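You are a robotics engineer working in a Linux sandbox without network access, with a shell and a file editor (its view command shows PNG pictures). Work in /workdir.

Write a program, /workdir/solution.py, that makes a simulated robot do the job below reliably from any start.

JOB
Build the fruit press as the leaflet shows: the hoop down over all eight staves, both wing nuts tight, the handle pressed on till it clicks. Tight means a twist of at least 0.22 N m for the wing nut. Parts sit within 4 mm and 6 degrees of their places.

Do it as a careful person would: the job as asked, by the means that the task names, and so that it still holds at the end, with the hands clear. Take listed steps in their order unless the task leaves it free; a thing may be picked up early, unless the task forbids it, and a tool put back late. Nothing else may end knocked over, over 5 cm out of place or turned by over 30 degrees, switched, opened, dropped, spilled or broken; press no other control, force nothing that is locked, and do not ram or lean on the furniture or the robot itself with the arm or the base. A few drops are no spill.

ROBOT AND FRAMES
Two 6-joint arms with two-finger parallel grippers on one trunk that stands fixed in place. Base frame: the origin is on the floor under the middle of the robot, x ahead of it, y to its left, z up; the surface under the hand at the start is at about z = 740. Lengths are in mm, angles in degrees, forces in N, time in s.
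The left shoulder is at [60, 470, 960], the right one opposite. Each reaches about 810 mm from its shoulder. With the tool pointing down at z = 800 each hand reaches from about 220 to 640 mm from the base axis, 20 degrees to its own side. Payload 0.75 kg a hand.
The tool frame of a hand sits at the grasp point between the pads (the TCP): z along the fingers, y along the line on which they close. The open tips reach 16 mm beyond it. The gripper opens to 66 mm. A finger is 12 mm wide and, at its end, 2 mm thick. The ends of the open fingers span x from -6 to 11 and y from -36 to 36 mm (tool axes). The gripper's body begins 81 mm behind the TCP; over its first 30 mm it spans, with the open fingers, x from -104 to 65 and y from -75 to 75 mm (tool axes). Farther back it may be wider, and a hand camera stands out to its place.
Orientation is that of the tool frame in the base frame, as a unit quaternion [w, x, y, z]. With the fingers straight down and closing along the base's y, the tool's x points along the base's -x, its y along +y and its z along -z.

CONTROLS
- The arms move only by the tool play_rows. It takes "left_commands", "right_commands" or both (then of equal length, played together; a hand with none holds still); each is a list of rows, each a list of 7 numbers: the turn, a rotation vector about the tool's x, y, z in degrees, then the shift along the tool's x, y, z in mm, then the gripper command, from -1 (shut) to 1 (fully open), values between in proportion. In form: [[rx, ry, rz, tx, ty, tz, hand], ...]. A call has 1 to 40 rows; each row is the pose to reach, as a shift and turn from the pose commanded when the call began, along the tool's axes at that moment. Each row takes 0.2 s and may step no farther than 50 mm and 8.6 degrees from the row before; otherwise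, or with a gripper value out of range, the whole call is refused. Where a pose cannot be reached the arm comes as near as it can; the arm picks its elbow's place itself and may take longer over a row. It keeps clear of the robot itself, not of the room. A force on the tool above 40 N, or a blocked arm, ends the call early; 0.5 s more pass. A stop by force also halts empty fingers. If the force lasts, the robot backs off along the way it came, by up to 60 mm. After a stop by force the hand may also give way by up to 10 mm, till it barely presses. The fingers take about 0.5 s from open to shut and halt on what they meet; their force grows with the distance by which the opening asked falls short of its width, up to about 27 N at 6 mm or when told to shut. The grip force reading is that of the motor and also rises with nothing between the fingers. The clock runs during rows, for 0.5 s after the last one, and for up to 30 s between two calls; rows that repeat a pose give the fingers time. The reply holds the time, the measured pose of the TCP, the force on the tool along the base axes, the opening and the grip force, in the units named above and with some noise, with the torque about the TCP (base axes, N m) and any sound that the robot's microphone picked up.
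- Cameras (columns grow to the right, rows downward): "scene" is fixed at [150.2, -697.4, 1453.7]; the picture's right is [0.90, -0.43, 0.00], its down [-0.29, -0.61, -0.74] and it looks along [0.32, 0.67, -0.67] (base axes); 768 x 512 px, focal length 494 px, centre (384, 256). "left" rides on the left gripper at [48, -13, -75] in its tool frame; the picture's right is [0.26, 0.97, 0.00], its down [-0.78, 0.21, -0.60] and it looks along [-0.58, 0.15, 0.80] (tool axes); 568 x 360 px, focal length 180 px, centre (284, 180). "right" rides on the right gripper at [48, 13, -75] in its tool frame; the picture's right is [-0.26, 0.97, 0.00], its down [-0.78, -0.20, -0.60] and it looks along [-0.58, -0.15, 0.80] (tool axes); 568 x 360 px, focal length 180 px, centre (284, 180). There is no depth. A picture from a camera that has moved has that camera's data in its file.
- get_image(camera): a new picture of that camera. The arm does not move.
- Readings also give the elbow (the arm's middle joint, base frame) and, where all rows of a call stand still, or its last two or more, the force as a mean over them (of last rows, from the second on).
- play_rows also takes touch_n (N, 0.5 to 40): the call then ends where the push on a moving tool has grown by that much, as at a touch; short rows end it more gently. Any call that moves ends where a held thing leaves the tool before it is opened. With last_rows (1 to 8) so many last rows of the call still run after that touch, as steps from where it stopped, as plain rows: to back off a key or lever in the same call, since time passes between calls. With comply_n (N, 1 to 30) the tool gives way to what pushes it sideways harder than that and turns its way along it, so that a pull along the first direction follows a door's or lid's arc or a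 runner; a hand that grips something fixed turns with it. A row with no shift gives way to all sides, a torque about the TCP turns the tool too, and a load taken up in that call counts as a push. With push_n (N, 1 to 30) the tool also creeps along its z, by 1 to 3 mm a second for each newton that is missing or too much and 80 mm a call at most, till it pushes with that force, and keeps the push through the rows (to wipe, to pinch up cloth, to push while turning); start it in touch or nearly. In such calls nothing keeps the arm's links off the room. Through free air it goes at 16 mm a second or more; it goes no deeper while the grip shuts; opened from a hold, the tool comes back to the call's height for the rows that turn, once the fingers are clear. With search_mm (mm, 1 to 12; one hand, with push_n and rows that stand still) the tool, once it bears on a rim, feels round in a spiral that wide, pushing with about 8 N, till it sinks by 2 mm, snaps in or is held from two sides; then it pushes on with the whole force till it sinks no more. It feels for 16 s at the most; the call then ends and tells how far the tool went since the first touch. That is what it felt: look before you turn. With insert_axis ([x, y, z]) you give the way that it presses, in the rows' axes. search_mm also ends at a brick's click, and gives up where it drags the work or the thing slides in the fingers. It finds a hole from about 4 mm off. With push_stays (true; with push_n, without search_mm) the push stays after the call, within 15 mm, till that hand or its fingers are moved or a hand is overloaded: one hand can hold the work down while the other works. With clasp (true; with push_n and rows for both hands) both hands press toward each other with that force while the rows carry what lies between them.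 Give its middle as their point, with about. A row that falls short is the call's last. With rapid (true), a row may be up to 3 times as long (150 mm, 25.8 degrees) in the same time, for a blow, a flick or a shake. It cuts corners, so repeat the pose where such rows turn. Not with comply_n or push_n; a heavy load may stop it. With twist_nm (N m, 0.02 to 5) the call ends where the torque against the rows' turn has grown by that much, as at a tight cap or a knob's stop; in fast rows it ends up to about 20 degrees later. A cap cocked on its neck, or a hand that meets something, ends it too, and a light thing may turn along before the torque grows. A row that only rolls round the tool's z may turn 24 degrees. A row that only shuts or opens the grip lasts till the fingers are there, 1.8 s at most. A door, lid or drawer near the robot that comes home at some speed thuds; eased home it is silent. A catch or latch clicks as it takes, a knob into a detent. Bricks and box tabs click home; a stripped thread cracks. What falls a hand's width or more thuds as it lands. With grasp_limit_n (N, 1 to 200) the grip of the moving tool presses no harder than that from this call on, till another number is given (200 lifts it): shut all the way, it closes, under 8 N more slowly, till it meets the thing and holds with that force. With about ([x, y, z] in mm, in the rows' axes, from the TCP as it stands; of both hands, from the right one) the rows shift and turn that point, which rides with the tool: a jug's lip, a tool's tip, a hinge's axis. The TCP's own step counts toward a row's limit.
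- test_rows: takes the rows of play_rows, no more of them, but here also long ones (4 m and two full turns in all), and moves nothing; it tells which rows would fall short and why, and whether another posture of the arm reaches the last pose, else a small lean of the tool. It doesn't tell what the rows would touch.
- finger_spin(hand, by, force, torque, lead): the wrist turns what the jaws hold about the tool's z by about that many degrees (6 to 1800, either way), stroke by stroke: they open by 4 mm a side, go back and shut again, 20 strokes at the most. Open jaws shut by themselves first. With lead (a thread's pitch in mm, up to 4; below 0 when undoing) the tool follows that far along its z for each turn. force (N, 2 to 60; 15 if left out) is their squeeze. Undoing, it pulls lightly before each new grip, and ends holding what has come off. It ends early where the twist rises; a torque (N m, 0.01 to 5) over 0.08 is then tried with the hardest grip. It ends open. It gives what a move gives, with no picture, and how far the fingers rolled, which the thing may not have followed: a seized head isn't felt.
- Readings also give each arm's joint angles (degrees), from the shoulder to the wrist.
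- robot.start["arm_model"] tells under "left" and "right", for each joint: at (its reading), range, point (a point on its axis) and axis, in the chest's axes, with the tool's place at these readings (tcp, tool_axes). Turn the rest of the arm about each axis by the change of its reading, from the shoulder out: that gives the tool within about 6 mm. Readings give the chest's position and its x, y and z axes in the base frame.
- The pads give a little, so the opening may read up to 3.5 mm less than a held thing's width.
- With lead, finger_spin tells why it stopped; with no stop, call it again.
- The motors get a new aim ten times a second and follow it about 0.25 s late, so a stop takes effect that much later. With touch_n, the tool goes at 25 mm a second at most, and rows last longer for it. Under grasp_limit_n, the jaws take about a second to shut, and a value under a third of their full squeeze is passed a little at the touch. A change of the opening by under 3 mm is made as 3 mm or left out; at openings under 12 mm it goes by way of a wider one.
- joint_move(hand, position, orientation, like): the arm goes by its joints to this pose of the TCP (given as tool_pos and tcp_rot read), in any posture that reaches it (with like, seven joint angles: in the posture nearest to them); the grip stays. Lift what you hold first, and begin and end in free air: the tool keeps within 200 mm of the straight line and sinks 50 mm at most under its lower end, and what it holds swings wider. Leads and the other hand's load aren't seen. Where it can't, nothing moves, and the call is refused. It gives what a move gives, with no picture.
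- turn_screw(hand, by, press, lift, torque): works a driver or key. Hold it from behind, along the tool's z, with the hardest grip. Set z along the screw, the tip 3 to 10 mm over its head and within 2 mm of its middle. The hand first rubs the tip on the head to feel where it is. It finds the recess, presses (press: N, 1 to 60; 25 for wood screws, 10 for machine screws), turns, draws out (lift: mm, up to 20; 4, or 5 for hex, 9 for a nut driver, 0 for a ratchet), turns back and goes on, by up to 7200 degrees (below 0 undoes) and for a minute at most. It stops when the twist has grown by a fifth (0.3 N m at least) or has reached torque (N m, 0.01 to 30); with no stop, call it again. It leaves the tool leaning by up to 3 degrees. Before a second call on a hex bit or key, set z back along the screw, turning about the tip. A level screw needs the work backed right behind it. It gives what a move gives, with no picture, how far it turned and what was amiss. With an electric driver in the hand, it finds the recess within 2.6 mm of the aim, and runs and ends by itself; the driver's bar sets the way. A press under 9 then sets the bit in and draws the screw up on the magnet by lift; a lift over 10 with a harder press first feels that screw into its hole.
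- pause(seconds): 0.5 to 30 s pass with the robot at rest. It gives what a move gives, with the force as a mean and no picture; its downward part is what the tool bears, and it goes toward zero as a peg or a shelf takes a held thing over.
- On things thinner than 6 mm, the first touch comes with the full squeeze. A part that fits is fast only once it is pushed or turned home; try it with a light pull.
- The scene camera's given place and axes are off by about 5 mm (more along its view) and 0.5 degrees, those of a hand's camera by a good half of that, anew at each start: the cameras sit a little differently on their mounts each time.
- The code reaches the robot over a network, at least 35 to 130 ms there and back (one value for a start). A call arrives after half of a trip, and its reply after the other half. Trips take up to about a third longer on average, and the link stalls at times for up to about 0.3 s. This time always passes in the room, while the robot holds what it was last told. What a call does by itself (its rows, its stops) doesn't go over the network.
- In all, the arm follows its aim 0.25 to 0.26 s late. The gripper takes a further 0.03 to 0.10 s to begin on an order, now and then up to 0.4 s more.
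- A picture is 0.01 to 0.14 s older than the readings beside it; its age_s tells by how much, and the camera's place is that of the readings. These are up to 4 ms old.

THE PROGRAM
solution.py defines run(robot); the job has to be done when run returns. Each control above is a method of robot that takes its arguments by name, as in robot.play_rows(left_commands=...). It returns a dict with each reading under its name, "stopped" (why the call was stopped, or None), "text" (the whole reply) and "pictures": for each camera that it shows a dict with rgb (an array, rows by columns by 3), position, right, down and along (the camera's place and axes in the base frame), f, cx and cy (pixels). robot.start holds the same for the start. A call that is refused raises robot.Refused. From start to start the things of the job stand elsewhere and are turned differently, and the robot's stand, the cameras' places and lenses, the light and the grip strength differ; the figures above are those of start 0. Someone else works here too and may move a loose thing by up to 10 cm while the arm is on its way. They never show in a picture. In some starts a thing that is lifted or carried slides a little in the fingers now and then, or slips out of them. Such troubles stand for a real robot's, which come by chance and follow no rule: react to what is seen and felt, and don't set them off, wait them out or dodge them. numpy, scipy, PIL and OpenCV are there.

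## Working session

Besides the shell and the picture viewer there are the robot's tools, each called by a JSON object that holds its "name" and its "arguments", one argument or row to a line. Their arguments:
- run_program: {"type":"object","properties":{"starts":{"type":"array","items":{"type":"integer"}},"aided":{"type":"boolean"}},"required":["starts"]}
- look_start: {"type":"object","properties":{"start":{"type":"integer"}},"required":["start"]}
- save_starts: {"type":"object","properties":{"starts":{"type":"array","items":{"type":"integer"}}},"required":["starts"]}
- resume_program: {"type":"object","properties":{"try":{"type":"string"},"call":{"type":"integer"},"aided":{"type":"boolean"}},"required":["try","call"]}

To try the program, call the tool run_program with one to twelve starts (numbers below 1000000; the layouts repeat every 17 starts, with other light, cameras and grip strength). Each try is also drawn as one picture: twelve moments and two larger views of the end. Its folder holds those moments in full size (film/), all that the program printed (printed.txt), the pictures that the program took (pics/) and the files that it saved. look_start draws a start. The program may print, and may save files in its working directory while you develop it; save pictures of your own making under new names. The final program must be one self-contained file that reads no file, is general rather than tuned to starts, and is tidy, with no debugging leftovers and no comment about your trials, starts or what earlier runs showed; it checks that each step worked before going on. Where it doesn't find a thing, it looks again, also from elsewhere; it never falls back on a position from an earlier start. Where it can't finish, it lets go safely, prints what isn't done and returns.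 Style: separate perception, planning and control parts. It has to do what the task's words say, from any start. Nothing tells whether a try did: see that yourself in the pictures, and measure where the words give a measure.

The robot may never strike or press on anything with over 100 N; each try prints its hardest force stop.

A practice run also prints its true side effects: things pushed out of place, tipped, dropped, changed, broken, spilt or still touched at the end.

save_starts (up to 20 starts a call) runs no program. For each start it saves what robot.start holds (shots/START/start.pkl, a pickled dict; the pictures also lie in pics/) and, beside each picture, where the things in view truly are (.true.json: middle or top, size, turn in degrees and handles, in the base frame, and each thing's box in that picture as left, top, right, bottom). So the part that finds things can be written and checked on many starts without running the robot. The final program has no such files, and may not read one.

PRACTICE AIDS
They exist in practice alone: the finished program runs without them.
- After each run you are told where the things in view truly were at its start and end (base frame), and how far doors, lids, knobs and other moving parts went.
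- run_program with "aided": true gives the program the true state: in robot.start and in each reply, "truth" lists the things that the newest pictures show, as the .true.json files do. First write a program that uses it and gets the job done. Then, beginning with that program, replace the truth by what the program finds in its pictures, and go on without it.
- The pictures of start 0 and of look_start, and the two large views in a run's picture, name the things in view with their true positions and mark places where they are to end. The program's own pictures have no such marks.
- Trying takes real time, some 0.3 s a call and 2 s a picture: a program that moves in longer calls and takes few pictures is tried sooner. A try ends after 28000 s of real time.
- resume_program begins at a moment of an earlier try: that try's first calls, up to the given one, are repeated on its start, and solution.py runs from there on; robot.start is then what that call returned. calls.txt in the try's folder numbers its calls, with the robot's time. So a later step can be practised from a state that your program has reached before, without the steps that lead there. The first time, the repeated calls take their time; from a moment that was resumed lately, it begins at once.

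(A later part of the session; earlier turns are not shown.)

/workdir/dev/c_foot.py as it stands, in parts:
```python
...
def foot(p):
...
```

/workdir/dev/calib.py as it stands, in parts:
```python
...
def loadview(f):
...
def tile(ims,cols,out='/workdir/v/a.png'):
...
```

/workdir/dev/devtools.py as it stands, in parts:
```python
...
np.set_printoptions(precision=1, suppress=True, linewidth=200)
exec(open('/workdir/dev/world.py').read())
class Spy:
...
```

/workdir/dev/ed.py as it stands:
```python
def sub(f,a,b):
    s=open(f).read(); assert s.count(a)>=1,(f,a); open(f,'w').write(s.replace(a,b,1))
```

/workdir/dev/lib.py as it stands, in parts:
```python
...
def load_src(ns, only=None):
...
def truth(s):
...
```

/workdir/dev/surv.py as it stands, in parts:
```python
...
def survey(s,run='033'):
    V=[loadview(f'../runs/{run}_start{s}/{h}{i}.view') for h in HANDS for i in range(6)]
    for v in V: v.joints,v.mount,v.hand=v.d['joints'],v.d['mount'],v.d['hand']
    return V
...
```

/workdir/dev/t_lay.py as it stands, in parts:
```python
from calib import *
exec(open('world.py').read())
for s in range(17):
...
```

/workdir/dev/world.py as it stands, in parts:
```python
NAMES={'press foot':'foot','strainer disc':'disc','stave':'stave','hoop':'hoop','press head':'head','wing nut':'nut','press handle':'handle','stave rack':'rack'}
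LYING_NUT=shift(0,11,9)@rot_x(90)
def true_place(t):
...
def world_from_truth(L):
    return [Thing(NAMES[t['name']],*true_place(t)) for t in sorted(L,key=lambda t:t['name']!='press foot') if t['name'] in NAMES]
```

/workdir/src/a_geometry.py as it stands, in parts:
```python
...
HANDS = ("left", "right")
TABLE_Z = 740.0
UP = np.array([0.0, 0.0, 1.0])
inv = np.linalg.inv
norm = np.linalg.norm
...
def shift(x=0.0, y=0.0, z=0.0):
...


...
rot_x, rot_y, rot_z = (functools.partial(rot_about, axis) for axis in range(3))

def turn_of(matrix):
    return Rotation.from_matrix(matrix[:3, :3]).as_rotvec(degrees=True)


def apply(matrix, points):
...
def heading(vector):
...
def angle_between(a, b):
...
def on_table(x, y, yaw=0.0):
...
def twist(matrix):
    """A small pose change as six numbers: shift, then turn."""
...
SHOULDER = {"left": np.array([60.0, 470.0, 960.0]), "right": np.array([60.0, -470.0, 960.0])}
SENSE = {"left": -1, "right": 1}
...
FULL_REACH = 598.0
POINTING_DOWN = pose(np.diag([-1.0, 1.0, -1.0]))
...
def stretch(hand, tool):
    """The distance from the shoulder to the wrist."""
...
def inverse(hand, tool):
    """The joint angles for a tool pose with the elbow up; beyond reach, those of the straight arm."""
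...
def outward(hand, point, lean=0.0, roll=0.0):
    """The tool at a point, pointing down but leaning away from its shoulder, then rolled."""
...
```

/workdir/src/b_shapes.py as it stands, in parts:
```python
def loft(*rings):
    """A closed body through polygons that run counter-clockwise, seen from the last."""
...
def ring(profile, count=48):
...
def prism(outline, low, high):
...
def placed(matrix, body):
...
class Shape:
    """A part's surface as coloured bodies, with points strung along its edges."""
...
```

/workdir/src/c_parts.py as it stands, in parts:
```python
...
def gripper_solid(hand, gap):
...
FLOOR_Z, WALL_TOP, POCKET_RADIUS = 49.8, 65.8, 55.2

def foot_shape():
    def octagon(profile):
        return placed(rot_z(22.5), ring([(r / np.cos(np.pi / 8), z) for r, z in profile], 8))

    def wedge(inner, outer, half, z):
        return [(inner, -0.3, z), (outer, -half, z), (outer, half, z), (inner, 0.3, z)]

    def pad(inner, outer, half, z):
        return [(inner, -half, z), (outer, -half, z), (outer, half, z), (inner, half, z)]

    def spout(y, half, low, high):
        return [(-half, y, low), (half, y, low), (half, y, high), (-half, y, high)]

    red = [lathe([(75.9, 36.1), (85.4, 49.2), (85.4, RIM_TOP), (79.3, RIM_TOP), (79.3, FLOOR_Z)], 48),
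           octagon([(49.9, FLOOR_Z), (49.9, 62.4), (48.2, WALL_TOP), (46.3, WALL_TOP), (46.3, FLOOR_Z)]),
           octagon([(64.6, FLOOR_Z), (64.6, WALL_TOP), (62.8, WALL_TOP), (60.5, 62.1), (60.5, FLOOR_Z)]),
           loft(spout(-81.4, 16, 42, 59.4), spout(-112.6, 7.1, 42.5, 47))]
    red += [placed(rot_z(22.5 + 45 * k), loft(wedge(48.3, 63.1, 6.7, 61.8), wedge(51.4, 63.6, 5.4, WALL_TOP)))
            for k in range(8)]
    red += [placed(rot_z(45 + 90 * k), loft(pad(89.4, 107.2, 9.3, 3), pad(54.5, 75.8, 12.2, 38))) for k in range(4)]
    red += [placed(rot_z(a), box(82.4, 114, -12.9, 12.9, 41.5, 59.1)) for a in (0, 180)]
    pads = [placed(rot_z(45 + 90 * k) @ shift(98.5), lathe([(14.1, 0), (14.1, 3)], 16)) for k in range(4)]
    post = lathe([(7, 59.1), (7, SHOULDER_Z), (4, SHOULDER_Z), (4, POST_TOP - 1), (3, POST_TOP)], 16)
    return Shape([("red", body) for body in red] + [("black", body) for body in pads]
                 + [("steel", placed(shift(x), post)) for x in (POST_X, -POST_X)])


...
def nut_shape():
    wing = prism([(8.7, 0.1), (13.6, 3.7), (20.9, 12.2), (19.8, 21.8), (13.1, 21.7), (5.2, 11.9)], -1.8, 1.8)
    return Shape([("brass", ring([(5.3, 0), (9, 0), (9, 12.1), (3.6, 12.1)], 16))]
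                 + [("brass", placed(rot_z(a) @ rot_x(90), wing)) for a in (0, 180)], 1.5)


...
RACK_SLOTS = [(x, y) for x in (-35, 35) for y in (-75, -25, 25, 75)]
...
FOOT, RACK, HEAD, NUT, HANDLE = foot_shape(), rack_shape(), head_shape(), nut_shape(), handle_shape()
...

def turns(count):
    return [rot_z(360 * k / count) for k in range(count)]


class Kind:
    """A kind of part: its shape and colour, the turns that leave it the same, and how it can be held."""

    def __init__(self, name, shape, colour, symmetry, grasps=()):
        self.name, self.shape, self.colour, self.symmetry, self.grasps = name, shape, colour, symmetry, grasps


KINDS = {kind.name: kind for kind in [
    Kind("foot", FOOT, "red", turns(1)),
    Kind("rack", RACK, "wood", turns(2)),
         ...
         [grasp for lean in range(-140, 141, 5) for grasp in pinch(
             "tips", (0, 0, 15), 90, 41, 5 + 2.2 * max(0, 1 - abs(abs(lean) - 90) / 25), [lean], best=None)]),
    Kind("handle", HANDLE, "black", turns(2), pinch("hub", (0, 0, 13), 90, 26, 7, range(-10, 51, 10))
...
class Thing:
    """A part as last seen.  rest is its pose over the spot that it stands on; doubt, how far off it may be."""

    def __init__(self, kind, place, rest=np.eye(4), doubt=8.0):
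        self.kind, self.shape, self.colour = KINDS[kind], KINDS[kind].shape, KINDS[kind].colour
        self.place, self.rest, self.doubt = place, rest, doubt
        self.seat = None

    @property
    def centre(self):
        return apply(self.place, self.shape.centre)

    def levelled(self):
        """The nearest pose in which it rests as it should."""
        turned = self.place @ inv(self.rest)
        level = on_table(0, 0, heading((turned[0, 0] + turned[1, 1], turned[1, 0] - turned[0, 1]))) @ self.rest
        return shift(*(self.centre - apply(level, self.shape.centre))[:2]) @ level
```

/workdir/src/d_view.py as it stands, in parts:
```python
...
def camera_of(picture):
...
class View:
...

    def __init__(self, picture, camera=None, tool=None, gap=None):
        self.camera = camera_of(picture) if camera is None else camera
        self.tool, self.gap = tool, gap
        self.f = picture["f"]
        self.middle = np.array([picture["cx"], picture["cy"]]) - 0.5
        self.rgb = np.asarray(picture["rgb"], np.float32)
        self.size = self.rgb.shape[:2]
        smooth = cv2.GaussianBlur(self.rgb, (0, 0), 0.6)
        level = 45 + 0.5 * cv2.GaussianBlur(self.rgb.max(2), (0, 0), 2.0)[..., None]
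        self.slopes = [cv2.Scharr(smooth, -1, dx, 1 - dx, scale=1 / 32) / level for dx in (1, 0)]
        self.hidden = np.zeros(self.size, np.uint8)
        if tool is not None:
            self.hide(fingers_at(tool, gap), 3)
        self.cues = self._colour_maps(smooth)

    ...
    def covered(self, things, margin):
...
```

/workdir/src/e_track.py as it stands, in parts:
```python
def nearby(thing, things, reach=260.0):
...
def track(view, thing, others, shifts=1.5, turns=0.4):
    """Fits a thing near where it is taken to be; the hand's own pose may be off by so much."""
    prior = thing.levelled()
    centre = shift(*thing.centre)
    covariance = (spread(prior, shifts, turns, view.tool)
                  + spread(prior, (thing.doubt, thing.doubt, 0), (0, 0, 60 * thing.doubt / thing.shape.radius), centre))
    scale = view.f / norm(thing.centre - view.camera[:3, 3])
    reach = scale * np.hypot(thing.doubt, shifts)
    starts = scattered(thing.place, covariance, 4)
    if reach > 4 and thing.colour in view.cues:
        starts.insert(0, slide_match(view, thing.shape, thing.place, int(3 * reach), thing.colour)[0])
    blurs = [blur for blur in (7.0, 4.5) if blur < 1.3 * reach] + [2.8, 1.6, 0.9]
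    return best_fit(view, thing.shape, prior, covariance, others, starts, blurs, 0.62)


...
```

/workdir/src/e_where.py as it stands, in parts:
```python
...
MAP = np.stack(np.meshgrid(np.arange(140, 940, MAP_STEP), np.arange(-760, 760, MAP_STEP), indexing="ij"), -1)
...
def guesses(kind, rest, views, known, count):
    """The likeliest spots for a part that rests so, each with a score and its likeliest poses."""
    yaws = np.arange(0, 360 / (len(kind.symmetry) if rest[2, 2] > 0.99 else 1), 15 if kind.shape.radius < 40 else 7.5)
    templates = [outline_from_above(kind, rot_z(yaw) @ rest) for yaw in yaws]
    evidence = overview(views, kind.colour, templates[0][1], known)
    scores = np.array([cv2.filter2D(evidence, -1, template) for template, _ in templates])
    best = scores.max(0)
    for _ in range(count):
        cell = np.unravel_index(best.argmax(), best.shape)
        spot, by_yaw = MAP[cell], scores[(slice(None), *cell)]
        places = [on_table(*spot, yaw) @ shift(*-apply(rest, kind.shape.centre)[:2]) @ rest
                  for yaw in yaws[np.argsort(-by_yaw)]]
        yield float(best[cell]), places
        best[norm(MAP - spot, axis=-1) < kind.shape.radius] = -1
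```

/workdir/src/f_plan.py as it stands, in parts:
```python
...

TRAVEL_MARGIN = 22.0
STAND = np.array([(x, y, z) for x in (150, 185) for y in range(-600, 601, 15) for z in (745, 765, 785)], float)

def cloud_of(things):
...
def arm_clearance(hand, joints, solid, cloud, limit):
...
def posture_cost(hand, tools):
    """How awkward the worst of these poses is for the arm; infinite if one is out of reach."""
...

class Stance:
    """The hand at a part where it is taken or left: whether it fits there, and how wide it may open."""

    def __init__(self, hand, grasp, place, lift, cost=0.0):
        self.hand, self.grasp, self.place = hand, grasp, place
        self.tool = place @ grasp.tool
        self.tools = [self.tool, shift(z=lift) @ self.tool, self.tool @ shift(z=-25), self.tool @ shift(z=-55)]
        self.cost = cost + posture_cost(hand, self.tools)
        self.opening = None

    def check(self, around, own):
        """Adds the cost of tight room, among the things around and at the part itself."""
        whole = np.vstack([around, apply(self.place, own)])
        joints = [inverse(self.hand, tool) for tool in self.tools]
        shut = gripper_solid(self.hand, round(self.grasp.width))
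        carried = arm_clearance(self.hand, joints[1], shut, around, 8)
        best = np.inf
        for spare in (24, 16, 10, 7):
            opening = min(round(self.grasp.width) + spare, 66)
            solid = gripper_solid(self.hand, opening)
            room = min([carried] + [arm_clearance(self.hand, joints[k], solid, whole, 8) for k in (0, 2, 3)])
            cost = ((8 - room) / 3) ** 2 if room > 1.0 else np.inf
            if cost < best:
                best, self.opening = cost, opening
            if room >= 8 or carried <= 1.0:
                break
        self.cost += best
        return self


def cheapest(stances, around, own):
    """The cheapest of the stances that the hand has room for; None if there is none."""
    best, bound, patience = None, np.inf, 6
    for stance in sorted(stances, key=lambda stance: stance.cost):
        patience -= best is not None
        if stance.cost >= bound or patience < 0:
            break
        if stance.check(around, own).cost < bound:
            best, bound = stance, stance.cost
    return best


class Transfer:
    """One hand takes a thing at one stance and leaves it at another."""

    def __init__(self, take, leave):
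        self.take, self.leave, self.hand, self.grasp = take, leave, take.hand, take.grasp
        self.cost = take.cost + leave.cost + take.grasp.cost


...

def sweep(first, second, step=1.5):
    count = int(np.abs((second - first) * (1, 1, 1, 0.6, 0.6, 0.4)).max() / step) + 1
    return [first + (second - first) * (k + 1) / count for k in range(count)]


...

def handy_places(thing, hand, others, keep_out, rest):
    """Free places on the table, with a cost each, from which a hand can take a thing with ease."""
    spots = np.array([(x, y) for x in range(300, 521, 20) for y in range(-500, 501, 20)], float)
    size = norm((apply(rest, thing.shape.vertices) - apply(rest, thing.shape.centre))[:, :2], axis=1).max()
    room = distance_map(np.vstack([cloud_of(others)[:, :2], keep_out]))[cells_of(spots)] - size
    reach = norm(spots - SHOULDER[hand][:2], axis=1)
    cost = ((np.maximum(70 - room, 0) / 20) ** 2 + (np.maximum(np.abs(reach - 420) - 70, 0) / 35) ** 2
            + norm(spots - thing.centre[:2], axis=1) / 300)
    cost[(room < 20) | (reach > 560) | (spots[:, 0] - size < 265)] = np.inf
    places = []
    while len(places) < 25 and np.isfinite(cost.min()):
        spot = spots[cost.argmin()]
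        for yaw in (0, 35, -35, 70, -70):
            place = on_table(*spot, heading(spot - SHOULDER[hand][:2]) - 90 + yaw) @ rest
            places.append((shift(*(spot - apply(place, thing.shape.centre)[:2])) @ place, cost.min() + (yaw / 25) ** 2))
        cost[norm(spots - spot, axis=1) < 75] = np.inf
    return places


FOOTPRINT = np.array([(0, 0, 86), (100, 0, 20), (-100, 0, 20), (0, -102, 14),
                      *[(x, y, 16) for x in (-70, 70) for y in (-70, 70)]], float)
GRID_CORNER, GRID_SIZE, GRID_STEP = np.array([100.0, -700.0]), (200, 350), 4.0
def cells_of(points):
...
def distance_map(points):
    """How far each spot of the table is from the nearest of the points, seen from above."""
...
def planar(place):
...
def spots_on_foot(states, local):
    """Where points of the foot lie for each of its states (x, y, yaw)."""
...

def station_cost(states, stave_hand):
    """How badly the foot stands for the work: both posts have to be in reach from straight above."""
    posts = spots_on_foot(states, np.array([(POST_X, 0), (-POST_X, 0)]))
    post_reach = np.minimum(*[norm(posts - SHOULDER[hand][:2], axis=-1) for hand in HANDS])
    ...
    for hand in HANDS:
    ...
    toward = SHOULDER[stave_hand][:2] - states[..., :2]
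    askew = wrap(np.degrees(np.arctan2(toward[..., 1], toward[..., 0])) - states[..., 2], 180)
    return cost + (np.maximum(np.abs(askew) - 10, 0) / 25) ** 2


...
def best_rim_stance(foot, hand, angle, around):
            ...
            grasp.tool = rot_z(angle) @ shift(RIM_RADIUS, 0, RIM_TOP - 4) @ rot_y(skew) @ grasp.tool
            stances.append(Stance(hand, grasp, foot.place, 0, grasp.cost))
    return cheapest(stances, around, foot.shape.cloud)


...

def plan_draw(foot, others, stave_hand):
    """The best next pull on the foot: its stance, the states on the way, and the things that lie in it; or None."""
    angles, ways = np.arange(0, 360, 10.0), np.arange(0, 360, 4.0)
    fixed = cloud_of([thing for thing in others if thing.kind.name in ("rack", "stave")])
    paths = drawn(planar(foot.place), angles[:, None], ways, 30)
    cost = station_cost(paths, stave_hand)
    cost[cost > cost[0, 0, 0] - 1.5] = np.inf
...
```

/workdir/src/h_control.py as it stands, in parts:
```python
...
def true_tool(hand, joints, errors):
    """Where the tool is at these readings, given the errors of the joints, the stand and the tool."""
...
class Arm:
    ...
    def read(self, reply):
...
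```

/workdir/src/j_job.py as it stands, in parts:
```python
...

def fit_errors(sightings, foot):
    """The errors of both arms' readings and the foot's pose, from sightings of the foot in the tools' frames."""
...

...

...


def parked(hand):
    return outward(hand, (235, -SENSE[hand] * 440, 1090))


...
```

View /workdir/v/a.png

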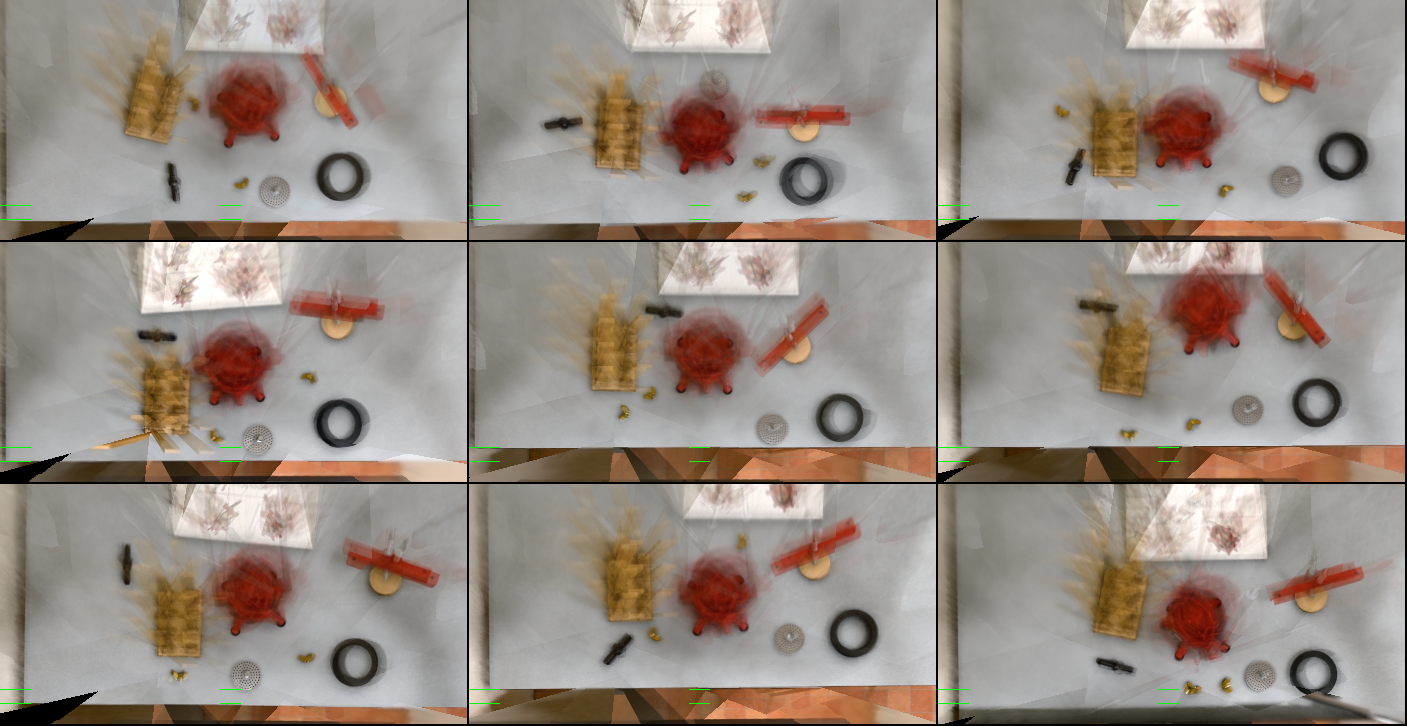

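```bash
cd /workdir && python3 - <<'E'
import sys; sys.path.insert(0,'dev')
from ed import sub
f='src/c_parts.py'
sub(f,'''    wing = prism([(8.7, 0.1), (13.6, 3.7), (20.9, 12.2), (19.8, 21.8), (13.1, 21.7), (5.2, 11.9)], -1.8, 1.8)
    return Shape([("brass", ring([(5.3, 0), (9, 0), (9, 12.1), (3.6, 12.1)], 16))]''',
'''    wing = prism([(9.0, 0.1), (14.1, 3.8), (21.7, 12.7), (20.6, 22.7), (13.6, 22.6), (5.4, 12.4)], -1.9, 1.9)
    return Shape([("brass", ring([(4.4, 0), (9.4, 0), (9.4, 12.6), (4.4, 12.6)], 16))]''')
sub(f,'''    """A kind of part: its shape and colour, the turns that leave it the same, and how it can be held."""

    def __init__(self, name, shape, colour, symmetry, grasps=()):
        self.name, self.shape, self.colour, self.symmetry, self.grasps = name, shape, colour, symmetry, grasps
''','''    """A kind of part: shape, colour, the turns that leave it the same, how it can be held and how it can rest."""

    def __init__(self, name, shape, colour, symmetry, grasps=(), lying=()):
        self.name, self.shape, self.colour, self.symmetry, self.grasps = name, shape, colour, symmetry, grasps
        self.rests = [UPRIGHT, *lying]
''')
sub(f,'''KINDS = {kind''','''UPRIGHT = np.eye(4)
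KINDS = {kind''')
sub(f,'''/ 25), [lean], best=None)]),''','''/ 25), [lean], best=None)],
         [shift(0, 11, 9.2) @ rot_x(90)]),''')
sub(f,'''    """A part as last seen.  rest is its pose over the spot that it stands on; doubt, how far off it may be."""

    def __init__(self, kind, place, rest=np.eye(4), doubt=8.0):
        self.kind, self.shape, self.colour = KINDS[kind], KINDS[kind].shape, KINDS[kind].colour
        self.place, self.rest, self.doubt = place, rest, doubt
        self.seat = None
''','''    """A part as last seen.

    rest is its pose over the spot of the table that it stands on, and doubt how far off it may be.
    seat is the thing that it sits on, and entry how far it has to rise to come free of that.
    """

    def __init__(self, kind, place, rest=UPRIGHT, doubt=8.0):
        self.kind, self.name, self.shape, self.colour = kind, kind.name, kind.shape, kind.colour
        self.place, self.rest, self.doubt = place, rest, doubt
        self.seat, self.entry, self.lost = None, 0.0, False
''')
f='src/e_track.py'
sub(f,'''    scale = view.f / norm(thing.centre - view.camera[:3, 3])
    reach = scale * np.hypot(thing.doubt, shifts)
''','''    distance = norm(thing.centre - view.camera[:3, 3])
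    reach = view.f * norm([thing.doubt / distance, shifts / distance, math.radians(turns)])
''')
f='src/d_view.py'
sub(f,'''    def __init__(self, picture, camera=None, tool=None, gap=None):
        self.camera = camera_of(picture) if camera is None else camera
        self.tool, self.gap = tool, gap
''','''    def __init__(self, picture, camera=None, tool=None, gap=None):
        self.camera = camera_of(picture) if camera is None else camera
        self.tool, self.gap = tool, gap
''')
f='src/e_where.py'
s=open(f).read()
s+='''

def clearest(views, thing, things, count):
    """The views that show most of a thing."""
    def pixels(view):
        distance = norm(thing.centre - view.camera[:3, 3])
        before = [(item.shape, item.place) for item in things
                  if item is not thing and norm(item.centre - view.camera[:3, 3]) < distance]
        mask = view.mask(thing.shape, thing.place)
        return np.count_nonzero(mask > (view.hidden | view.covered(before, 0))) if mask.any() else 0

    areas = np.array([pixels(view) for view in views])
    return [views[k] for k in np.argsort(-areas)[:count] if areas[k] > max(40, 0.25 * areas.max())]


def confirm(thing, views, things, **doubts):
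    """Fits a guessed thing to the views that show it best, and tells how well its edges agree with them."""
    fits = [track(view, thing, nearby(thing, things), **doubts) for view in clearest(views, thing, things, 3)]
    if not any(fit.seen for fit in fits):
        return 0.0
    thing.place = max(fits, key=lambda fit: fit.support ** 3 * fit.seen).place
    thing.place = thing.levelled()
    return np.average([fit.support for fit in fits], weights=[fit.seen for fit in fits])


def candidates(kind, views, things, **doubts):
    """Where a part of this kind may be, apart from the known things, each with its merit."""
    known = [(thing.shape, thing.place) for thing in things]
    for rest in kind.rests:
        for score, places in guesses(kind, rest, views, known, 3):
            facing_away = [place for place in places if norm(turn_of(inv(place) @ places[0])) > 120]
            for place in [places[0], *facing_away[:1]] * (score > 0.25):
                thing = Thing(kind, place, rest, 4.0)
                yield score, confirm(thing, views, things, **doubts), thing


def find(kind, views, things, **doubts):
    """The likeliest part of this kind that is not among the known things; None if the views show none."""
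    found = [(score + support, thing) for score, support, thing in candidates(kind, views, things, **doubts)
             if support > 0.4 and score + support > 0.95]
    return max(found, key=lambda pair: pair[0])[1] if found else None


def fit_errors(views, sightings, foot):
    """The errors of both arms' readings and the foot's pose, from the foot's poses in the tools' frames."""
    doubts = np.tile([0.7, 0.7, 0.7, 2.5, 2.0, 2.5, 4, 4, 4, 1.5, 1.5, 1.5], 2)

    def residuals(x):
        errors = dict(zip(HANDS, x[:24].reshape(2, 12)))
        misses = [twist(inv(true_tool(view.hand, view.joints, errors[view.hand])) @ on_table(*x[24:]) @ inv(seen))
                  for view, seen in zip(views, sightings)]
        return np.r_[(np.array(misses) / (1, 1, 1, 0.2, 0.2, 0.2)).ravel(), x[:24] / doubts]

    x = least_squares(residuals, np.r_[np.zeros(24), planar(foot)], loss="soft_l1", f_scale=2.0).x
    return dict(zip(HANDS, x[:24].reshape(2, 12))), on_table(*x[24:])


def calibrate(views, foot):
    """Finds the errors of the arms' readings from their views of the foot, and corrects the views; or gives None."""
    for doubt, shifts, turns in ((6.0, 5.0, 3.0), (2.0, 2.5, 1.0), (1.0, 1.5, 0.5)):
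        foot.doubt = doubt
        fits = {view: track(view, foot, (), shifts, turns) for view in views}
        good = [view for view in views if fits[view].support > 0.5 and fits[view].seen > 150]
        if not good:
            return None
        errors, foot.place = fit_errors(good, [inv(view.tool) @ fits[view].place for view in good], foot.place)
        for view in views:
            tool = true_tool(view.hand, view.joints, errors[view.hand])
            view.camera, view.tool = tool @ inv(view.tool) @ view.camera, tool
    return errors if all(sum(view.hand == hand for view in good) >= 3 for hand in HANDS) else None
'''
open(f,'w').write(s)
f='src/j_job.py'
s=open(f).read()
a=s.index('def fit_errors'); b=s.index('def parked')
open(f,'w').write(s[:a]+s[b:])
sub('dev/world.py',"Thing(NAMES[t['name']],","Thing(KINDS[NAMES[t['name']]],")
sub('dev/world.py',"LYING_NUT=shift(0,11,9)@rot_x(90)","LYING_NUT=KINDS['nut'].rests[1]")
E
cd dev; cat > t_find.py <<'E'
from calib import *
load_src(globals()); exec(open('world.py').read())
def survey(s,run='033'):
    V=[loadview(f'../runs/{run}_start{s}/{h}{i}.view') for h in HANDS for i in range(6)]
    for v in V: v.joints,v.mount,v.hand=v.d['joints'],v.d['mount'],v.d['hand']
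    return V
for s in map(int,sys.argv[1:]):
    V=survey(s); W=world_from_truth(truth(s)); t0=time.time(); T=[]
    def rep(name,**k):
        C=list(candidates(KINDS[name],V,T,**k)); out=[]; best=max(C,key=lambda c:c[0]+c[1])
        good=[];bad=[]
        for sc,su,t in C:
            w=min([w for w in W if w.name==name],key=lambda w:norm(w.centre-t.centre)); d=norm(w.centre-t.centre); a=min(norm(turn_of(inv(t.place)@w.place@q)) for q in t.kind.symmetry)
            (good if d<25 and a<25 else bad).append((sc+su,f'{sc:.2f}+{su:.2f}'+(f'({d:.0f},{a:.0f})' if d<25 else '')))
        print(name,max(good)[1] if good else 'NONE','/',max(bad)[1] if bad else '', '!!!' if not good or bad and max(bad)>max(good) else '',end=' | ')
        T.append(best[2])
    rep('foot',shifts=5,turns=3); E=calibrate(V,T[0]); print(E is not None,(planar(T[0].place)-planar(W[0].place)).round(),end=' ')
    rep('rack'); T+=[Thing(KINDS['stave'],T[1].place@shift(x,y,11.5)) for x,y in RACK_SLOTS]
    for n in ('head','hoop','handle','nut','nut','disc'): rep(n)
    print(s,round(time.time()-t0))
E
(python3 t_find.py 0 1 2 3 4 5 > /tmp/a.txt 2>&1 & python3 t_find.py 6 7 8 9 10 11 > /tmp/b.txt 2>&1; wait); cat /tmp/a.txt /tmp/b.txt
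```

```text
foot NONE / 0.46+0.41(19,130) !!! | False [  10.    6. -230.] rack NONE / 0.47+0.27(13,83) !!! | head 0.61+0.57(16,3) / 0.61+0.15(21,63)  | hoop 0.29+0.28(22,2) /   | handle NONE / 0.43+0.29 !!! | nut NONE / 0.37+0.67 !!! | nut NONE / 0.50+0.24 !!! | disc 0.30+0.35(20,6) / 0.27+0.28  | 0 23
foot NONE / 0.51+0.56(12,91) !!! | True [ 2.  3. 90.] rack 0.52+0.46(4,1) / 0.35+0.13  | head 0.79+0.72(7,1) / 0.36+0.25  | hoop 0.73+0.72(4,7) /   | handle 0.80+0.73(9,0) / 0.50+0.29  | nut 0.72+0.65(4,1) / 0.67+0.43(7,90)  | nut 0.74+0.62(4,1) / 0.67+0.43(7,90)  | disc 0.67+0.72(2,3) / 0.32+0.42  | 1 31
foot 0.52+0.63(13,1) / 0.52+0.45  | True [ 6.  1. -0.] rack 0.56+0.46(5,0) / 0.34+0.09  | head 0.70+0.67(5,0) / 0.38+0.25  | hoop 0.70+0.73(7,7) /   | handle 0.83+0.68(8,1) / 0.49+0.27  | nut 0.78+0.65(6,0) / 0.75+0.42(6,90)  | nut 0.75+0.65(3,0) / 0.75+0.24(9,178)  | disc 0.73+0.72(4,3) / 0.29+0.38  | 2 26
foot NONE / 0.55+0.65 !!! | True [7. 1. 0.] rack 0.50+0.49(6,0) / 0.36+0.20  | head 0.67+0.75(7,0) / 0.44+0.36  | hoop 0.73+0.75(8,0) /   | handle 0.74+0.77(8,1) / 0.53+0.28  | nut 0.78+0.75(7,2) / 0.78+0.36(5,168)  | nut 0.78+0.67(7,1) / 0.78+0.35(10,178)  | disc 0.65+0.73(8,6) / 0.32+0.48  | 3 19
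foot NONE / 0.51+0.44(23,99) !!! | True [11.  7. 91.] rack 0.52+0.47(7,1) / 0.44+0.23  | head 0.83+0.72(11,0) / 0.83+0.27(14,47)  | hoop 0.72+0.81(19,1) /   | handle 0.62+0.65(14,1) / 0.55+0.26  | nut 0.79+0.69(8,2) / 0.73+0.48(9,90)  | nut 0.66+0.60(7,1) / 0.66+0.30(12,174)  | disc 0.66+0.77(13,1) / 0.34+0.43  | 4 31
foot 0.54+0.67(9,0) / 0.54+0.45  | True [4. 1. 0.] rack 0.57+0.47(3,1) / 0.43+0.21  | head 0.80+0.74(6,0) / 0.80+0.30(5,61)  | hoop 0.77+0.77(8,3) /   | handle 0.60+0.69(4,0) / 0.53+0.27  | nut 0.75+0.73(5,2) / 0.75+0.37(14,150)  | nut 0.73+0.65(3,4) / 0.73+0.34(6,175)  | disc 0.78+0.72(6,4) / 0.32+0.38  | 5 21
foot 0.54+0.69(3,1) / 0.54+0.46(17,133)  | True [ 1. -6. -0.] rack 0.50+0.50(8,0) / 0.36+0.19  | head 0.65+0.78(9,0) / 0.43+0.30  | hoop 0.71+0.75(9,1) /   | handle 0.77+0.69(10,1) / 0.41+0.29  | nut 0.82+0.68(5,0) / 0.82+0.29(7,180)  | nut 0.66+0.57(4,2) / 0.66+0.29(7,178)  | disc 0.66+0.70(5,4) / 0.31+0.45  | 6 18
foot 0.45+0.53(18,3) / 0.45+0.44  | True [ 8. 10.  1.] rack 0.50+0.49(9,1) / 0.50+0.15  | head 0.78+0.69(15,1) / 0.34+0.30  | hoop 0.74+0.76(16,3) /   | handle 0.78+0.69(13,0) / 0.78+0.21(13,42)  | nut 0.78+0.69(12,0) / 0.68+0.44(11,90)  | nut 0.65+0.66(15,2) / 0.64+0.42(13,90)  | disc 0.72+0.77(10,1) / 0.29+0.41  | 7 23
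foot NONE / 0.52+0.59(14,89) !!! | True [ 1.  2. 90.] rack 0.52+0.48(5,0) / 0.30+0.15  | head 0.84+0.73(3,0) / 0.37+0.31  | hoop 0.65+0.79(3,4) /   | handle 0.80+0.63(3,1) / 0.48+0.37  | nut 0.81+0.66(3,0) / 0.77+0.37(4,165)  | nut 0.77+0.68(1,1) / 0.77+0.37(4,165)  | disc 0.68+0.75(4,6) / 0.31+0.45  | 8 33
foot 0.48+0.68(16,2) / 0.48+0.49  | True [ 1.  2. -0.] rack 0.54+0.45(3,0) / 0.48+0.14  | head 0.80+0.77(5,1) / 0.40+0.27  | hoop 0.77+0.76(6,2) /   | handle 0.69+0.63(5,1) / 0.59+0.27  | nut 0.76+0.70(2,3) / 0.76+0.38(15,160)  | nut 0.72+0.64(0,2) / 0.72+0.28(8,174)  | disc 0.76+0.77(0,3) / 0.30+0.29  | 9 20
foot 0.53+0.69(10,3) / 0.53+0.50(21,142)  | True [ 4. -6. -1.] rack 0.60+0.50(11,1) / 0.36+0.12  | head 0.79+0.74(10,1) / 0.51+0.30  | hoop 0.74+0.73(9,2) /   | handle 0.62+0.68(9,1) / 0.52+0.43  | nut 0.81+0.69(10,0) / 0.75+0.44(9,90)  | nut 0.78+0.68(5,1) / 0.78+0.34(6,177)  | disc 0.70+0.73(7,2) / 0.42+0.43  | 10 16
foot NONE / 0.39+0.51(19,95) !!! | True [ 0. 10. 91.] rack 0.52+0.47(11,1) / 0.37+0.18  | head 0.68+0.69(10,1) / 0.40+0.31  | hoop 0.75+0.76(8,5) /   | handle 0.79+0.64(11,1) / 0.55+0.36  | nut 0.78+0.78(6,1) / 0.78+0.27(7,174)  | nut 0.72+0.77(6,0) / 0.72+0.31(10,172)  | disc 0.74+0.75(6,5) / 0.31+0.50  | 11 28
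```

```bash
cd /workdir && python3 - <<'E'
import sys; sys.path.insert(0,'dev')
from ed import sub
f='src/e_where.py'
sub(f,'''            facing_away = [place for place in places if norm(turn_of(inv(place) @ places[0])) > 120]
            for place in [places[0], *facing_away[:1]] * (score > 0.25):
                thing = Thing(kind, place, rest, 4.0)
                yield score, confirm(thing, views, things, **doubts), thing
''','''            tried = []
            for place in places:
                if score > 0.25 and all(norm(turn_of(inv(place) @ earlier)) > kind.confusion for earlier in tried):
                    tried.append(place)
                    thing = Thing(kind, place, rest, 4.0)
                    yield score, confirm(thing, views, things, **doubts), thing
''')
f='src/c_parts.py'
sub(f,'''    """A kind of part: shape, colour, the turns that leave it the same, how it can be held and how it can rest."""

    def __init__(self, name, shape, colour, symmetry, grasps=(), lying=()):
        self.name, self.shape, self.colour, self.symmetry, self.grasps = name, shape, colour, symmetry, grasps
        self.rests = [UPRIGHT, *lying]
''','''    """A kind of part: shape, colour, the turns that leave it the same, how it can be held and how it can rest.

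    Its outline from above fixes its turn only if no look-alike lies farther off than the angle of confusion.
    """

    def __init__(self, name, shape, colour, symmetry, grasps=(), lying=(), confusion=120.0):
        self.name, self.shape, self.colour, self.symmetry, self.grasps = name, shape, colour, symmetry, grasps
        self.rests, self.confusion = [UPRIGHT, *lying], confusion
''')
sub(f,'''Kind("foot", FOOT, "red", turns(1))''','''Kind("foot", FOOT, "red", turns(1), confusion=20.0)''')
sub('dev/t_find.py',"""E=calibrate(V,T[0]); print(E is not None,(planar(T[0].place)-planar(W[0].place)).round(),end=' ')""","""E=calibrate(V,T.pop()); rep('foot'); E=calibrate(V,T[0]); print(E is not None,(planar(T[0].place)-planar(W[0].place)).round(),end=' ')""")
E
cd dev; (python3 t_find.py 0 1 2 3 4 5 > /tmp/a.txt 2>&1 & python3 t_find.py 6 7 8 9 10 11 > /tmp/b.txt 2>&1; wait); cat /tmp/a.txt /tmp/b.txt | sed 's/rack.*| \([0-9]* [0-9]*\)$/\1/'; grep -c '!!!' /tmp/a.txt /tmp/b.txt; head -1 /tmp/a.txt
```

```text
foot 0.46+0.59(14,4) / 0.46+0.62(14,176) !!! | foot 0.60+0.63(2,1) / 0.60+0.47(10,46)  | True [ 1. -1.  1.] 0 68
foot 0.51+0.67(14,4) / 0.51+0.65(20,176)  | foot 0.59+0.66(3,0) / 0.59+0.56(22,90)  | True [ 1.  4. -0.] 1 60
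foot 0.52+0.63(13,1) / 0.52+0.58  | foot 0.61+0.64(6,0) / 0.61+0.50(23,90)  | True [ 6.  1. -0.] 2 76
foot 0.55+0.53(7,1) / 0.55+0.65 !!! | foot 0.57+0.36(19,10) / 0.57+0.61 !!! | True [  7.   1. 180.] 3 79
foot 0.51+0.70(3,0) / 0.51+0.66  | foot 0.58+0.68(3,0) / 0.58+0.55  | True [-1.  2. -0.] 4 48
foot 0.54+0.67(9,0) / 0.54+0.66  | foot 0.57+0.67(5,0) / 0.57+0.56(22,90)  | True [4. 1. 0.] 5 62
foot 0.54+0.69(3,1) / 0.54+0.67  | foot 0.59+0.69(7,0) / 0.59+0.52(4,44)  | True [ 1. -6. -0.] 6 52
foot 0.45+0.58(18,3) / 0.45+0.58  | foot 0.59+0.63(13,1) / 0.59+0.51(23,90)  | True [ 8. 10.  1.] 7 68
foot 0.52+0.69(15,1) / 0.52+0.67(12,179)  | foot 0.64+0.69(3,0) / 0.64+0.54(8,44)  | True [-1.  3.  0.] 8 88
foot 0.48+0.68(16,2) / 0.48+0.59  | foot 0.57+0.66(2,0) / 0.57+0.48(9,47)  | True [ 1.  2. -0.] 9 64
foot 0.53+0.69(10,3) / 0.53+0.63(20,177)  | foot 0.56+0.69(7,1) / 0.56+0.51  | True [ 4. -6. -1.] 10 66
foot 0.39+0.55(15,0) / 0.39+0.66(4,179) !!! | foot 0.58+0.67(7,0) / 0.58+0.54  | True [-1.  8. -0.] 11 62
/tmp/a.txt:2
/tmp/b.txt:1
foot 0.46+0.59(14,4) / 0.46+0.62(14,176) !!! | foot 0.60+0.63(2,1) / 0.60+0.47(10,46)  | True [ 1. -1.  1.] rack 0.57+0.48(1,0) / 0.37+0.19  | head 0.73+0.66(2,1) / 0.73+0.19(3,61)  | hoop 0.74+0.72(8,2) /   | handle 0.75+0.61(0,1) / 0.46+0.25  | nut 0.71+0.69(2,1) / 0.71+0.40(4,135)  | nut 0.71+0.63(3,1) / 0.71+0.40(4,135)  | disc 0.64+0.68(2,3) / 0.30+0.41  | 0 68
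```

```bash
cd /workdir && python3 - <<'E'
import sys; sys.path.insert(0,'dev')
from ed import sub
f='src/c_parts.py'
sub(f,'''(60.5, FLOOR_Z)]),
           loft(spout(-81.4, 16, 42, 59.4), spout(-112.6, 7.1, 42.5, 47))]
''','''(60.5, FLOOR_Z)])]
    red += [placed(same, loft(spout(-81.4, 16, 42, 59.4), spout(-112.6, 7.1, 42.5, 47))) for same in turns(2)]
''')
sub(f,'''def foot_shape():
''','''def foot_shape():
    """The foot; its spout is drawn on both sides, so that it does not matter which way round it stands."""
''')
sub(f,'''def turns(count):
    return [rot_z(360 * k / count) for k in range(count)]


''','')
sub('src/a_geometry.py','''def turn_of(matrix):''','''def turns(count):
    return [rot_z(360 * k / count) for k in range(count)]


def turn_of(matrix):''')
sub(f,'''Kind("foot", FOOT, "red", turns(1),''','''Kind("foot", FOOT, "red", turns(2),''')
sub('src/f_plan.py',"(0, -102, 14),\n","(0, 102, 14), (0, -102, 14),\n")
f='src/e_where.py'
sub(f,'''        best[norm(MAP - spot, axis=-1) < kind.shape.radius] = -1''','''        best[norm(MAP - spot, axis=-1) < kind.shape.radius] = -1
        if best.max() < by_yaw.max() - 0.2:
            return''')
sub(f,'''                if score > 0.25 and all(norm(turn_of(inv(place) @ earlier)) > kind.confusion for earlier in tried):
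                    tried.append(place)
''','''                if score > 0.25 and all(norm(turn_of(inv(place) @ earlier)) > kind.confusion for earlier in tried):
                    tried += [place @ same for same in kind.symmetry]
''')
E
cd dev; (python3 t_find.py 0 1 2 3 4 5 > /tmp/a.txt 2>&1 & python3 t_find.py 6 7 8 9 10 11 > /tmp/b.txt 2>&1; wait); cat /tmp/a.txt /tmp/b.txt | sed 's/rack.*| \([0-9]* [0-9]*\)$/\1/'; grep -c '!!!' /tmp/a.txt /tmp/b.txt; head -1 /tmp/a.txt
```

```text
foot 0.45+0.63(13,4) / 0.45+0.52(13,86)  | foot 0.59+0.63(0,1) / 0.59+0.51(1,89)  | True [ 1. -0.  1.] 0 54
foot 0.50+0.66(15,4) / 0.50+0.56(9,89)  | foot 0.60+0.66(3,0) / 0.60+0.56(4,90)  | True [  1.   4. 180.] 1 44
foot 0.52+0.63(13,1) / 0.52+0.53(10,90)  | foot 0.62+0.63(6,0) / 0.62+0.53(6,89)  | True [  6.   1. 180.] 2 57
foot 0.55+0.53(8,0) / 0.55+0.64 !!! | foot 0.58+0.66(8,0) / 0.58+0.56(8,90)  | True [  7.   1. 180.] 3 44
foot 0.52+0.67(6,0) / 0.52+0.53(7,90)  | foot 0.59+0.67(3,0) / 0.59+0.52(4,90)  | True [ -1.   2. 180.] 4 35
foot 0.55+0.67(9,0) / 0.55+0.56(8,89)  | foot 0.59+0.66(5,0) / 0.59+0.56(4,90)  | True [  4.   1. 180.] 5 44
foot 0.55+0.68(3,1) / 0.55+0.58(10,89)  | foot 0.59+0.68(7,0) / 0.59+0.58(7,89)  | True [ 1. -6. -0.] 6 38
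foot 0.46+0.62(17,3) / 0.46+0.53(17,87)  | foot 0.61+0.62(13,1) / 0.61+0.53(13,90)  | True [  8.  10. 181.] 7 50
foot 0.51+0.68(15,1) / 0.51+0.59(14,89)  | foot 0.64+0.68(3,0) / 0.64+0.58(3,90)  | True [ -1.   3. 180.] 8 39
foot 0.48+0.67(16,2) / 0.48+0.55(17,88)  | foot 0.58+0.66(2,0) / 0.58+0.55(2,90)  | True [  1.   1. 180.] 9 46
foot 0.53+0.69(10,3) / 0.53+0.56(13,85)  | foot 0.57+0.68(7,1) / 0.57+0.54(8,89)  | True [  4.  -6. 179.] 10 35
foot NONE / 0.39+0.67 !!! | foot 0.58+0.67(7,0) / 0.58+0.54(8,90)  | True [-1.  8. -0.] 11 40
/tmp/a.txt:1
/tmp/b.txt:1
foot 0.45+0.63(13,4) / 0.45+0.52(13,86)  | foot 0.59+0.63(0,1) / 0.59+0.51(1,89)  | True [ 1. -0.  1.] rack 0.57+0.48(2,0) / 0.37+0.20  | head 0.73+0.66(2,1) /   | hoop 0.74+0.72(8,2) /   | handle 0.75+0.61(0,1) /   | nut 0.71+0.70(1,1) / 0.71+0.40(3,135)  | nut 0.71+0.63(3,1) / 0.71+0.40(3,135)  | disc 0.64+0.69(2,3) /   | 0 54
```

```bash
cd /workdir && python3 - <<'E'
import sys; sys.path.insert(0,'dev')
from ed import sub
f='src/f_plan.py'
s=open(f).read()
a=s.index('class Stance:'); b=s.index('    def check(self')
s=s[:a]+'''class Berth:
    """A pose in which a thing may be left, on a base or on the table.  The base guides it from the height of entry."""

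    def __init__(self, base, local, entry=0.0, cost=0.0):
        self.base, self.local, self.entry, self.cost = base, local, entry, cost
        self.lift = max(30.0, entry + 20)

    @property
    def place(self):
        return self.base.place @ self.local if self.base else self.local

    def holds(self, thing):
        return thing.seat is self.base and norm(apply(self.place, thing.shape.centre) - thing.centre) < 12


def berths(kind, base, local, entry=0.0, cost=0.0):
    return [Berth(base, local @ same, entry, cost) for same in kind.symmetry]


class Stance:
    """The hand at a berth, to take or leave a thing there: whether it fits, and how wide it may open."""

    def __init__(self, hand, grasp, berth):
        self.hand, self.grasp, self.berth, self.place = hand, grasp, berth, berth.place
        self.tool, self.cost, self.opening = self.place @ grasp.tool, np.inf, None
        if self.tool[2, 2] < -0.4 and stretch(hand, self.tool) < FULL_REACH:
            self.tools = [self.tool, shift(z=berth.lift) @ self.tool, self.tool @ shift(z=-25), self.tool @ shift(z=-55)]
            self.cost = berth.cost + posture_cost(hand, self.tools)

'''+s[b:]
a=s.index('class Transfer:'); b=s.index('def sweep(')
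s=s[:a]+'''class Errand:
    """The ways to leave a thing at any of some berths: the best stance for each hand and grasp."""

    def __init__(self, kind, targets, around, holds):
        self.kind, self.around, self.ends = kind, around, []
        for (hand, grasp), cost in holds.items():
            end = cheapest([Stance(hand, grasp, berth) for berth in targets], around, kind.shape.cloud)
            if end:
                end.cost += cost
                self.ends.append(end)
        self.ends.sort(key=lambda end: end.cost)

    def transfer(self, origins):
        """The cost and the two stances of the best way from one of these berths."""
        best = np.inf, None, None
        for end in self.ends:
            start = cheapest([Stance(end.hand, end.grasp, berth) for berth in origins],
                             self.around, self.kind.shape.cloud, best[0] - end.cost)
            if start:
                best = start.cost + end.cost, start, end
        return best


def plan_transfer(thing, targets, stops, others, last_holds, holds, content):
    """The first transfer on the best way to one of the targets; it is the only one if that costs less than content.

    stops gives berths at which the thing may change hands or grasps, in groups that differ only by its symmetry.
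    """
    around, origins = cloud_of(others), berths(thing.kind, None, thing.place, thing.entry)
    errand = Errand(thing.kind, targets, around, last_holds)
    best = errand.transfer(origins)
    for _ in range(2):
        if best[0] < content:
            break
        onward = [(group, errand.transfer(group)[0]) for group in stops()]
        errand = Errand(thing.kind, [Berth(berth.base, berth.local, berth.entry, cost + STOP_COST)
                                     for group, cost in onward if cost < best[0] for berth in group], around, holds)
        best, content = min(best, errand.transfer(origins), key=lambda way: way[0]), 3 * content
    return best


'''+s[b:]
s=s.replace('''def cheapest(stances, around, own):
    """The cheapest of the stances that the hand has room for; None if there is none."""
    best, bound, patience = None, np.inf, 6
''','''def cheapest(stances, around, own, bound=np.inf):
    """The cheapest of the stances that the hand has room for; None if there is none under the bound."""
    best, patience = None, 6
''')
s=s.replace('TRAVEL_MARGIN = 22.0\n','TRAVEL_MARGIN, STOP_COST = 22.0, 5.0\n')
a=s.index('def handy_places'); b=s.index('FOOTPRINT =')
s=s[:a]+'''def handy_places(thing, hand, others, front, rest, keep_out=np.zeros((0, 2))):
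    """Free places on the table from which a hand can take a thing with ease, each as a group of berths."""
    spots = np.array([(x, y) for x in range(290, 521, 15) for y in range(-480, 481, 15)], float)
    size = norm((apply(rest, thing.shape.vertices) - apply(rest, thing.shape.centre))[:, :2], axis=1).max()
    room = distance_map(np.vstack([cloud_of(others)[:, :2], keep_out]))[cells_of(spots)] - size
    reach = norm(spots - SHOULDER[hand][:2], axis=1)
    cost = ((np.maximum(70 - room, 0) / 20) ** 2 + (np.maximum(np.abs(reach - 420) - 70, 0) / 35) ** 2
            + norm(spots - thing.centre[:2], axis=1) / 300)
    cost[(room < 20) | (reach > 600) | (spots[:, 0] - size < max(front + 25, 255))] = np.inf
    groups = []
    for _ in range(7):
        spot, least = spots[cost.argmin()], cost.min()
        for yaw in (0, 35, -35, 70, -70)[:1 if len(thing.kind.symmetry) > 4 else 5] if np.isfinite(least) else ():
            place = on_table(*spot, heading(spot - SHOULDER[hand][:2]) - 90 + yaw) @ rest
            place = shift(*(spot - apply(place, thing.shape.centre)[:2])) @ place
            groups.append(berths(thing.kind, None, place, 0, least + (yaw / 35) ** 2))
        cost[norm(spots - spot, axis=1) < 70] = np.inf
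    return groups


def parked(hand):
    return outward(hand, (235, -SENSE[hand] * 440, 1090))


def overlooking(point, target, roll=0.0):
    """The tool at a point, turned so that the target lies in the clear part of its camera's picture."""
    sight = np.asarray(target, float) - point
    lean = min(angle_between(sight, -UP) - 18, 35)
    return shift(*point) @ rot_z(heading(sight)) @ rot_y(-lean) @ POINTING_DOWN @ rot_z(roll)


def survey_poses(hand):
    """Poses high over the table from which a hand's camera sees all of its half and the middle."""
    mirror = np.array([1, -SENSE[hand], 1])
    return [overlooking(point * mirror, (*target, TABLE_Z + 30) * mirror, roll) for point, target, roll in (
        ((300, 430, 1060), (450, 430), 0), ((420, 330, 1050), (660, 330), 0), ((480, 270, 1050), (500, -40), 25),
        ((300, 330, 1060), (480, 0), 0), ((330, 110, 1050), (520, -60), -30), ((290, 20, 1000), (500, -40), 20))]


def lookouts(hand, spot, cloud):
    """Poses from which a hand's camera sees a spot from near by, each from another side."""
    for side in (0, 55, -55):
        frame = shift(*spot) @ rot_z(heading(SHOULDER[hand] - spot) + side)
        for distance, height in sorted(itertools.product((70, 130, 200, 280), (130, 190, 260, 330)), key=norm):
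            tool = overlooking(apply(frame, (distance, 0, height)), spot)
            if tool[0, 3] > 220 and posture_cost(hand, [tool]) < 5 and arm_clearance(
                    hand, inverse(hand, tool), gripper_solid(hand, 66), cloud, 40) > 30:
                yield tool
                break


'''+s[b:]
s=s.replace('''def station_cost(states, stave_hand):
    """How badly the foot stands for the work: both posts have to be in reach from straight above."""
''','''def station_cost(states, stave_hand, front):
    """How badly the foot stands for the work: both posts have to be in reach from straight above."""
    overhang = np.maximum(front + 26 - spots_on_foot(states, FOOTPRINT[-4:])[..., 0].min(-1), 0)
''')
s=s.replace("    return cost + (np.maximum(np.abs(askew) - 10, 0) / 25) ** 2","    return cost + (np.maximum(np.abs(askew) - 10, 0) / 25) ** 2 + (overhang / 3) ** 2")
s=s.replace("stances.append(Stance(hand, grasp, foot.place, 0, grasp.cost))","stances.append(Stance(hand, grasp, Berth(None, foot.place, 0, grasp.cost)))")
s=s.replace("def plan_draw(foot, others, stave_hand):","def plan_draw(foot, others, stave_hand, front):").replace("station_cost(paths, stave_hand)","station_cost(paths, stave_hand, front)").replace("thing.kind.name","thing.name")
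open(f,'w').write(s)
E
grep -n "lift" src/f_plan.py
```

```text
38:        self.lift = max(30.0, entry + 20)
59:            self.tools = [self.tool, shift(z=berth.lift) @ self.tool, self.tool @ shift(z=-25), self.tool @ shift(z=-55)]
164:        ways = [[joints]] + [[joints, lifted] for lifted in straight]
```

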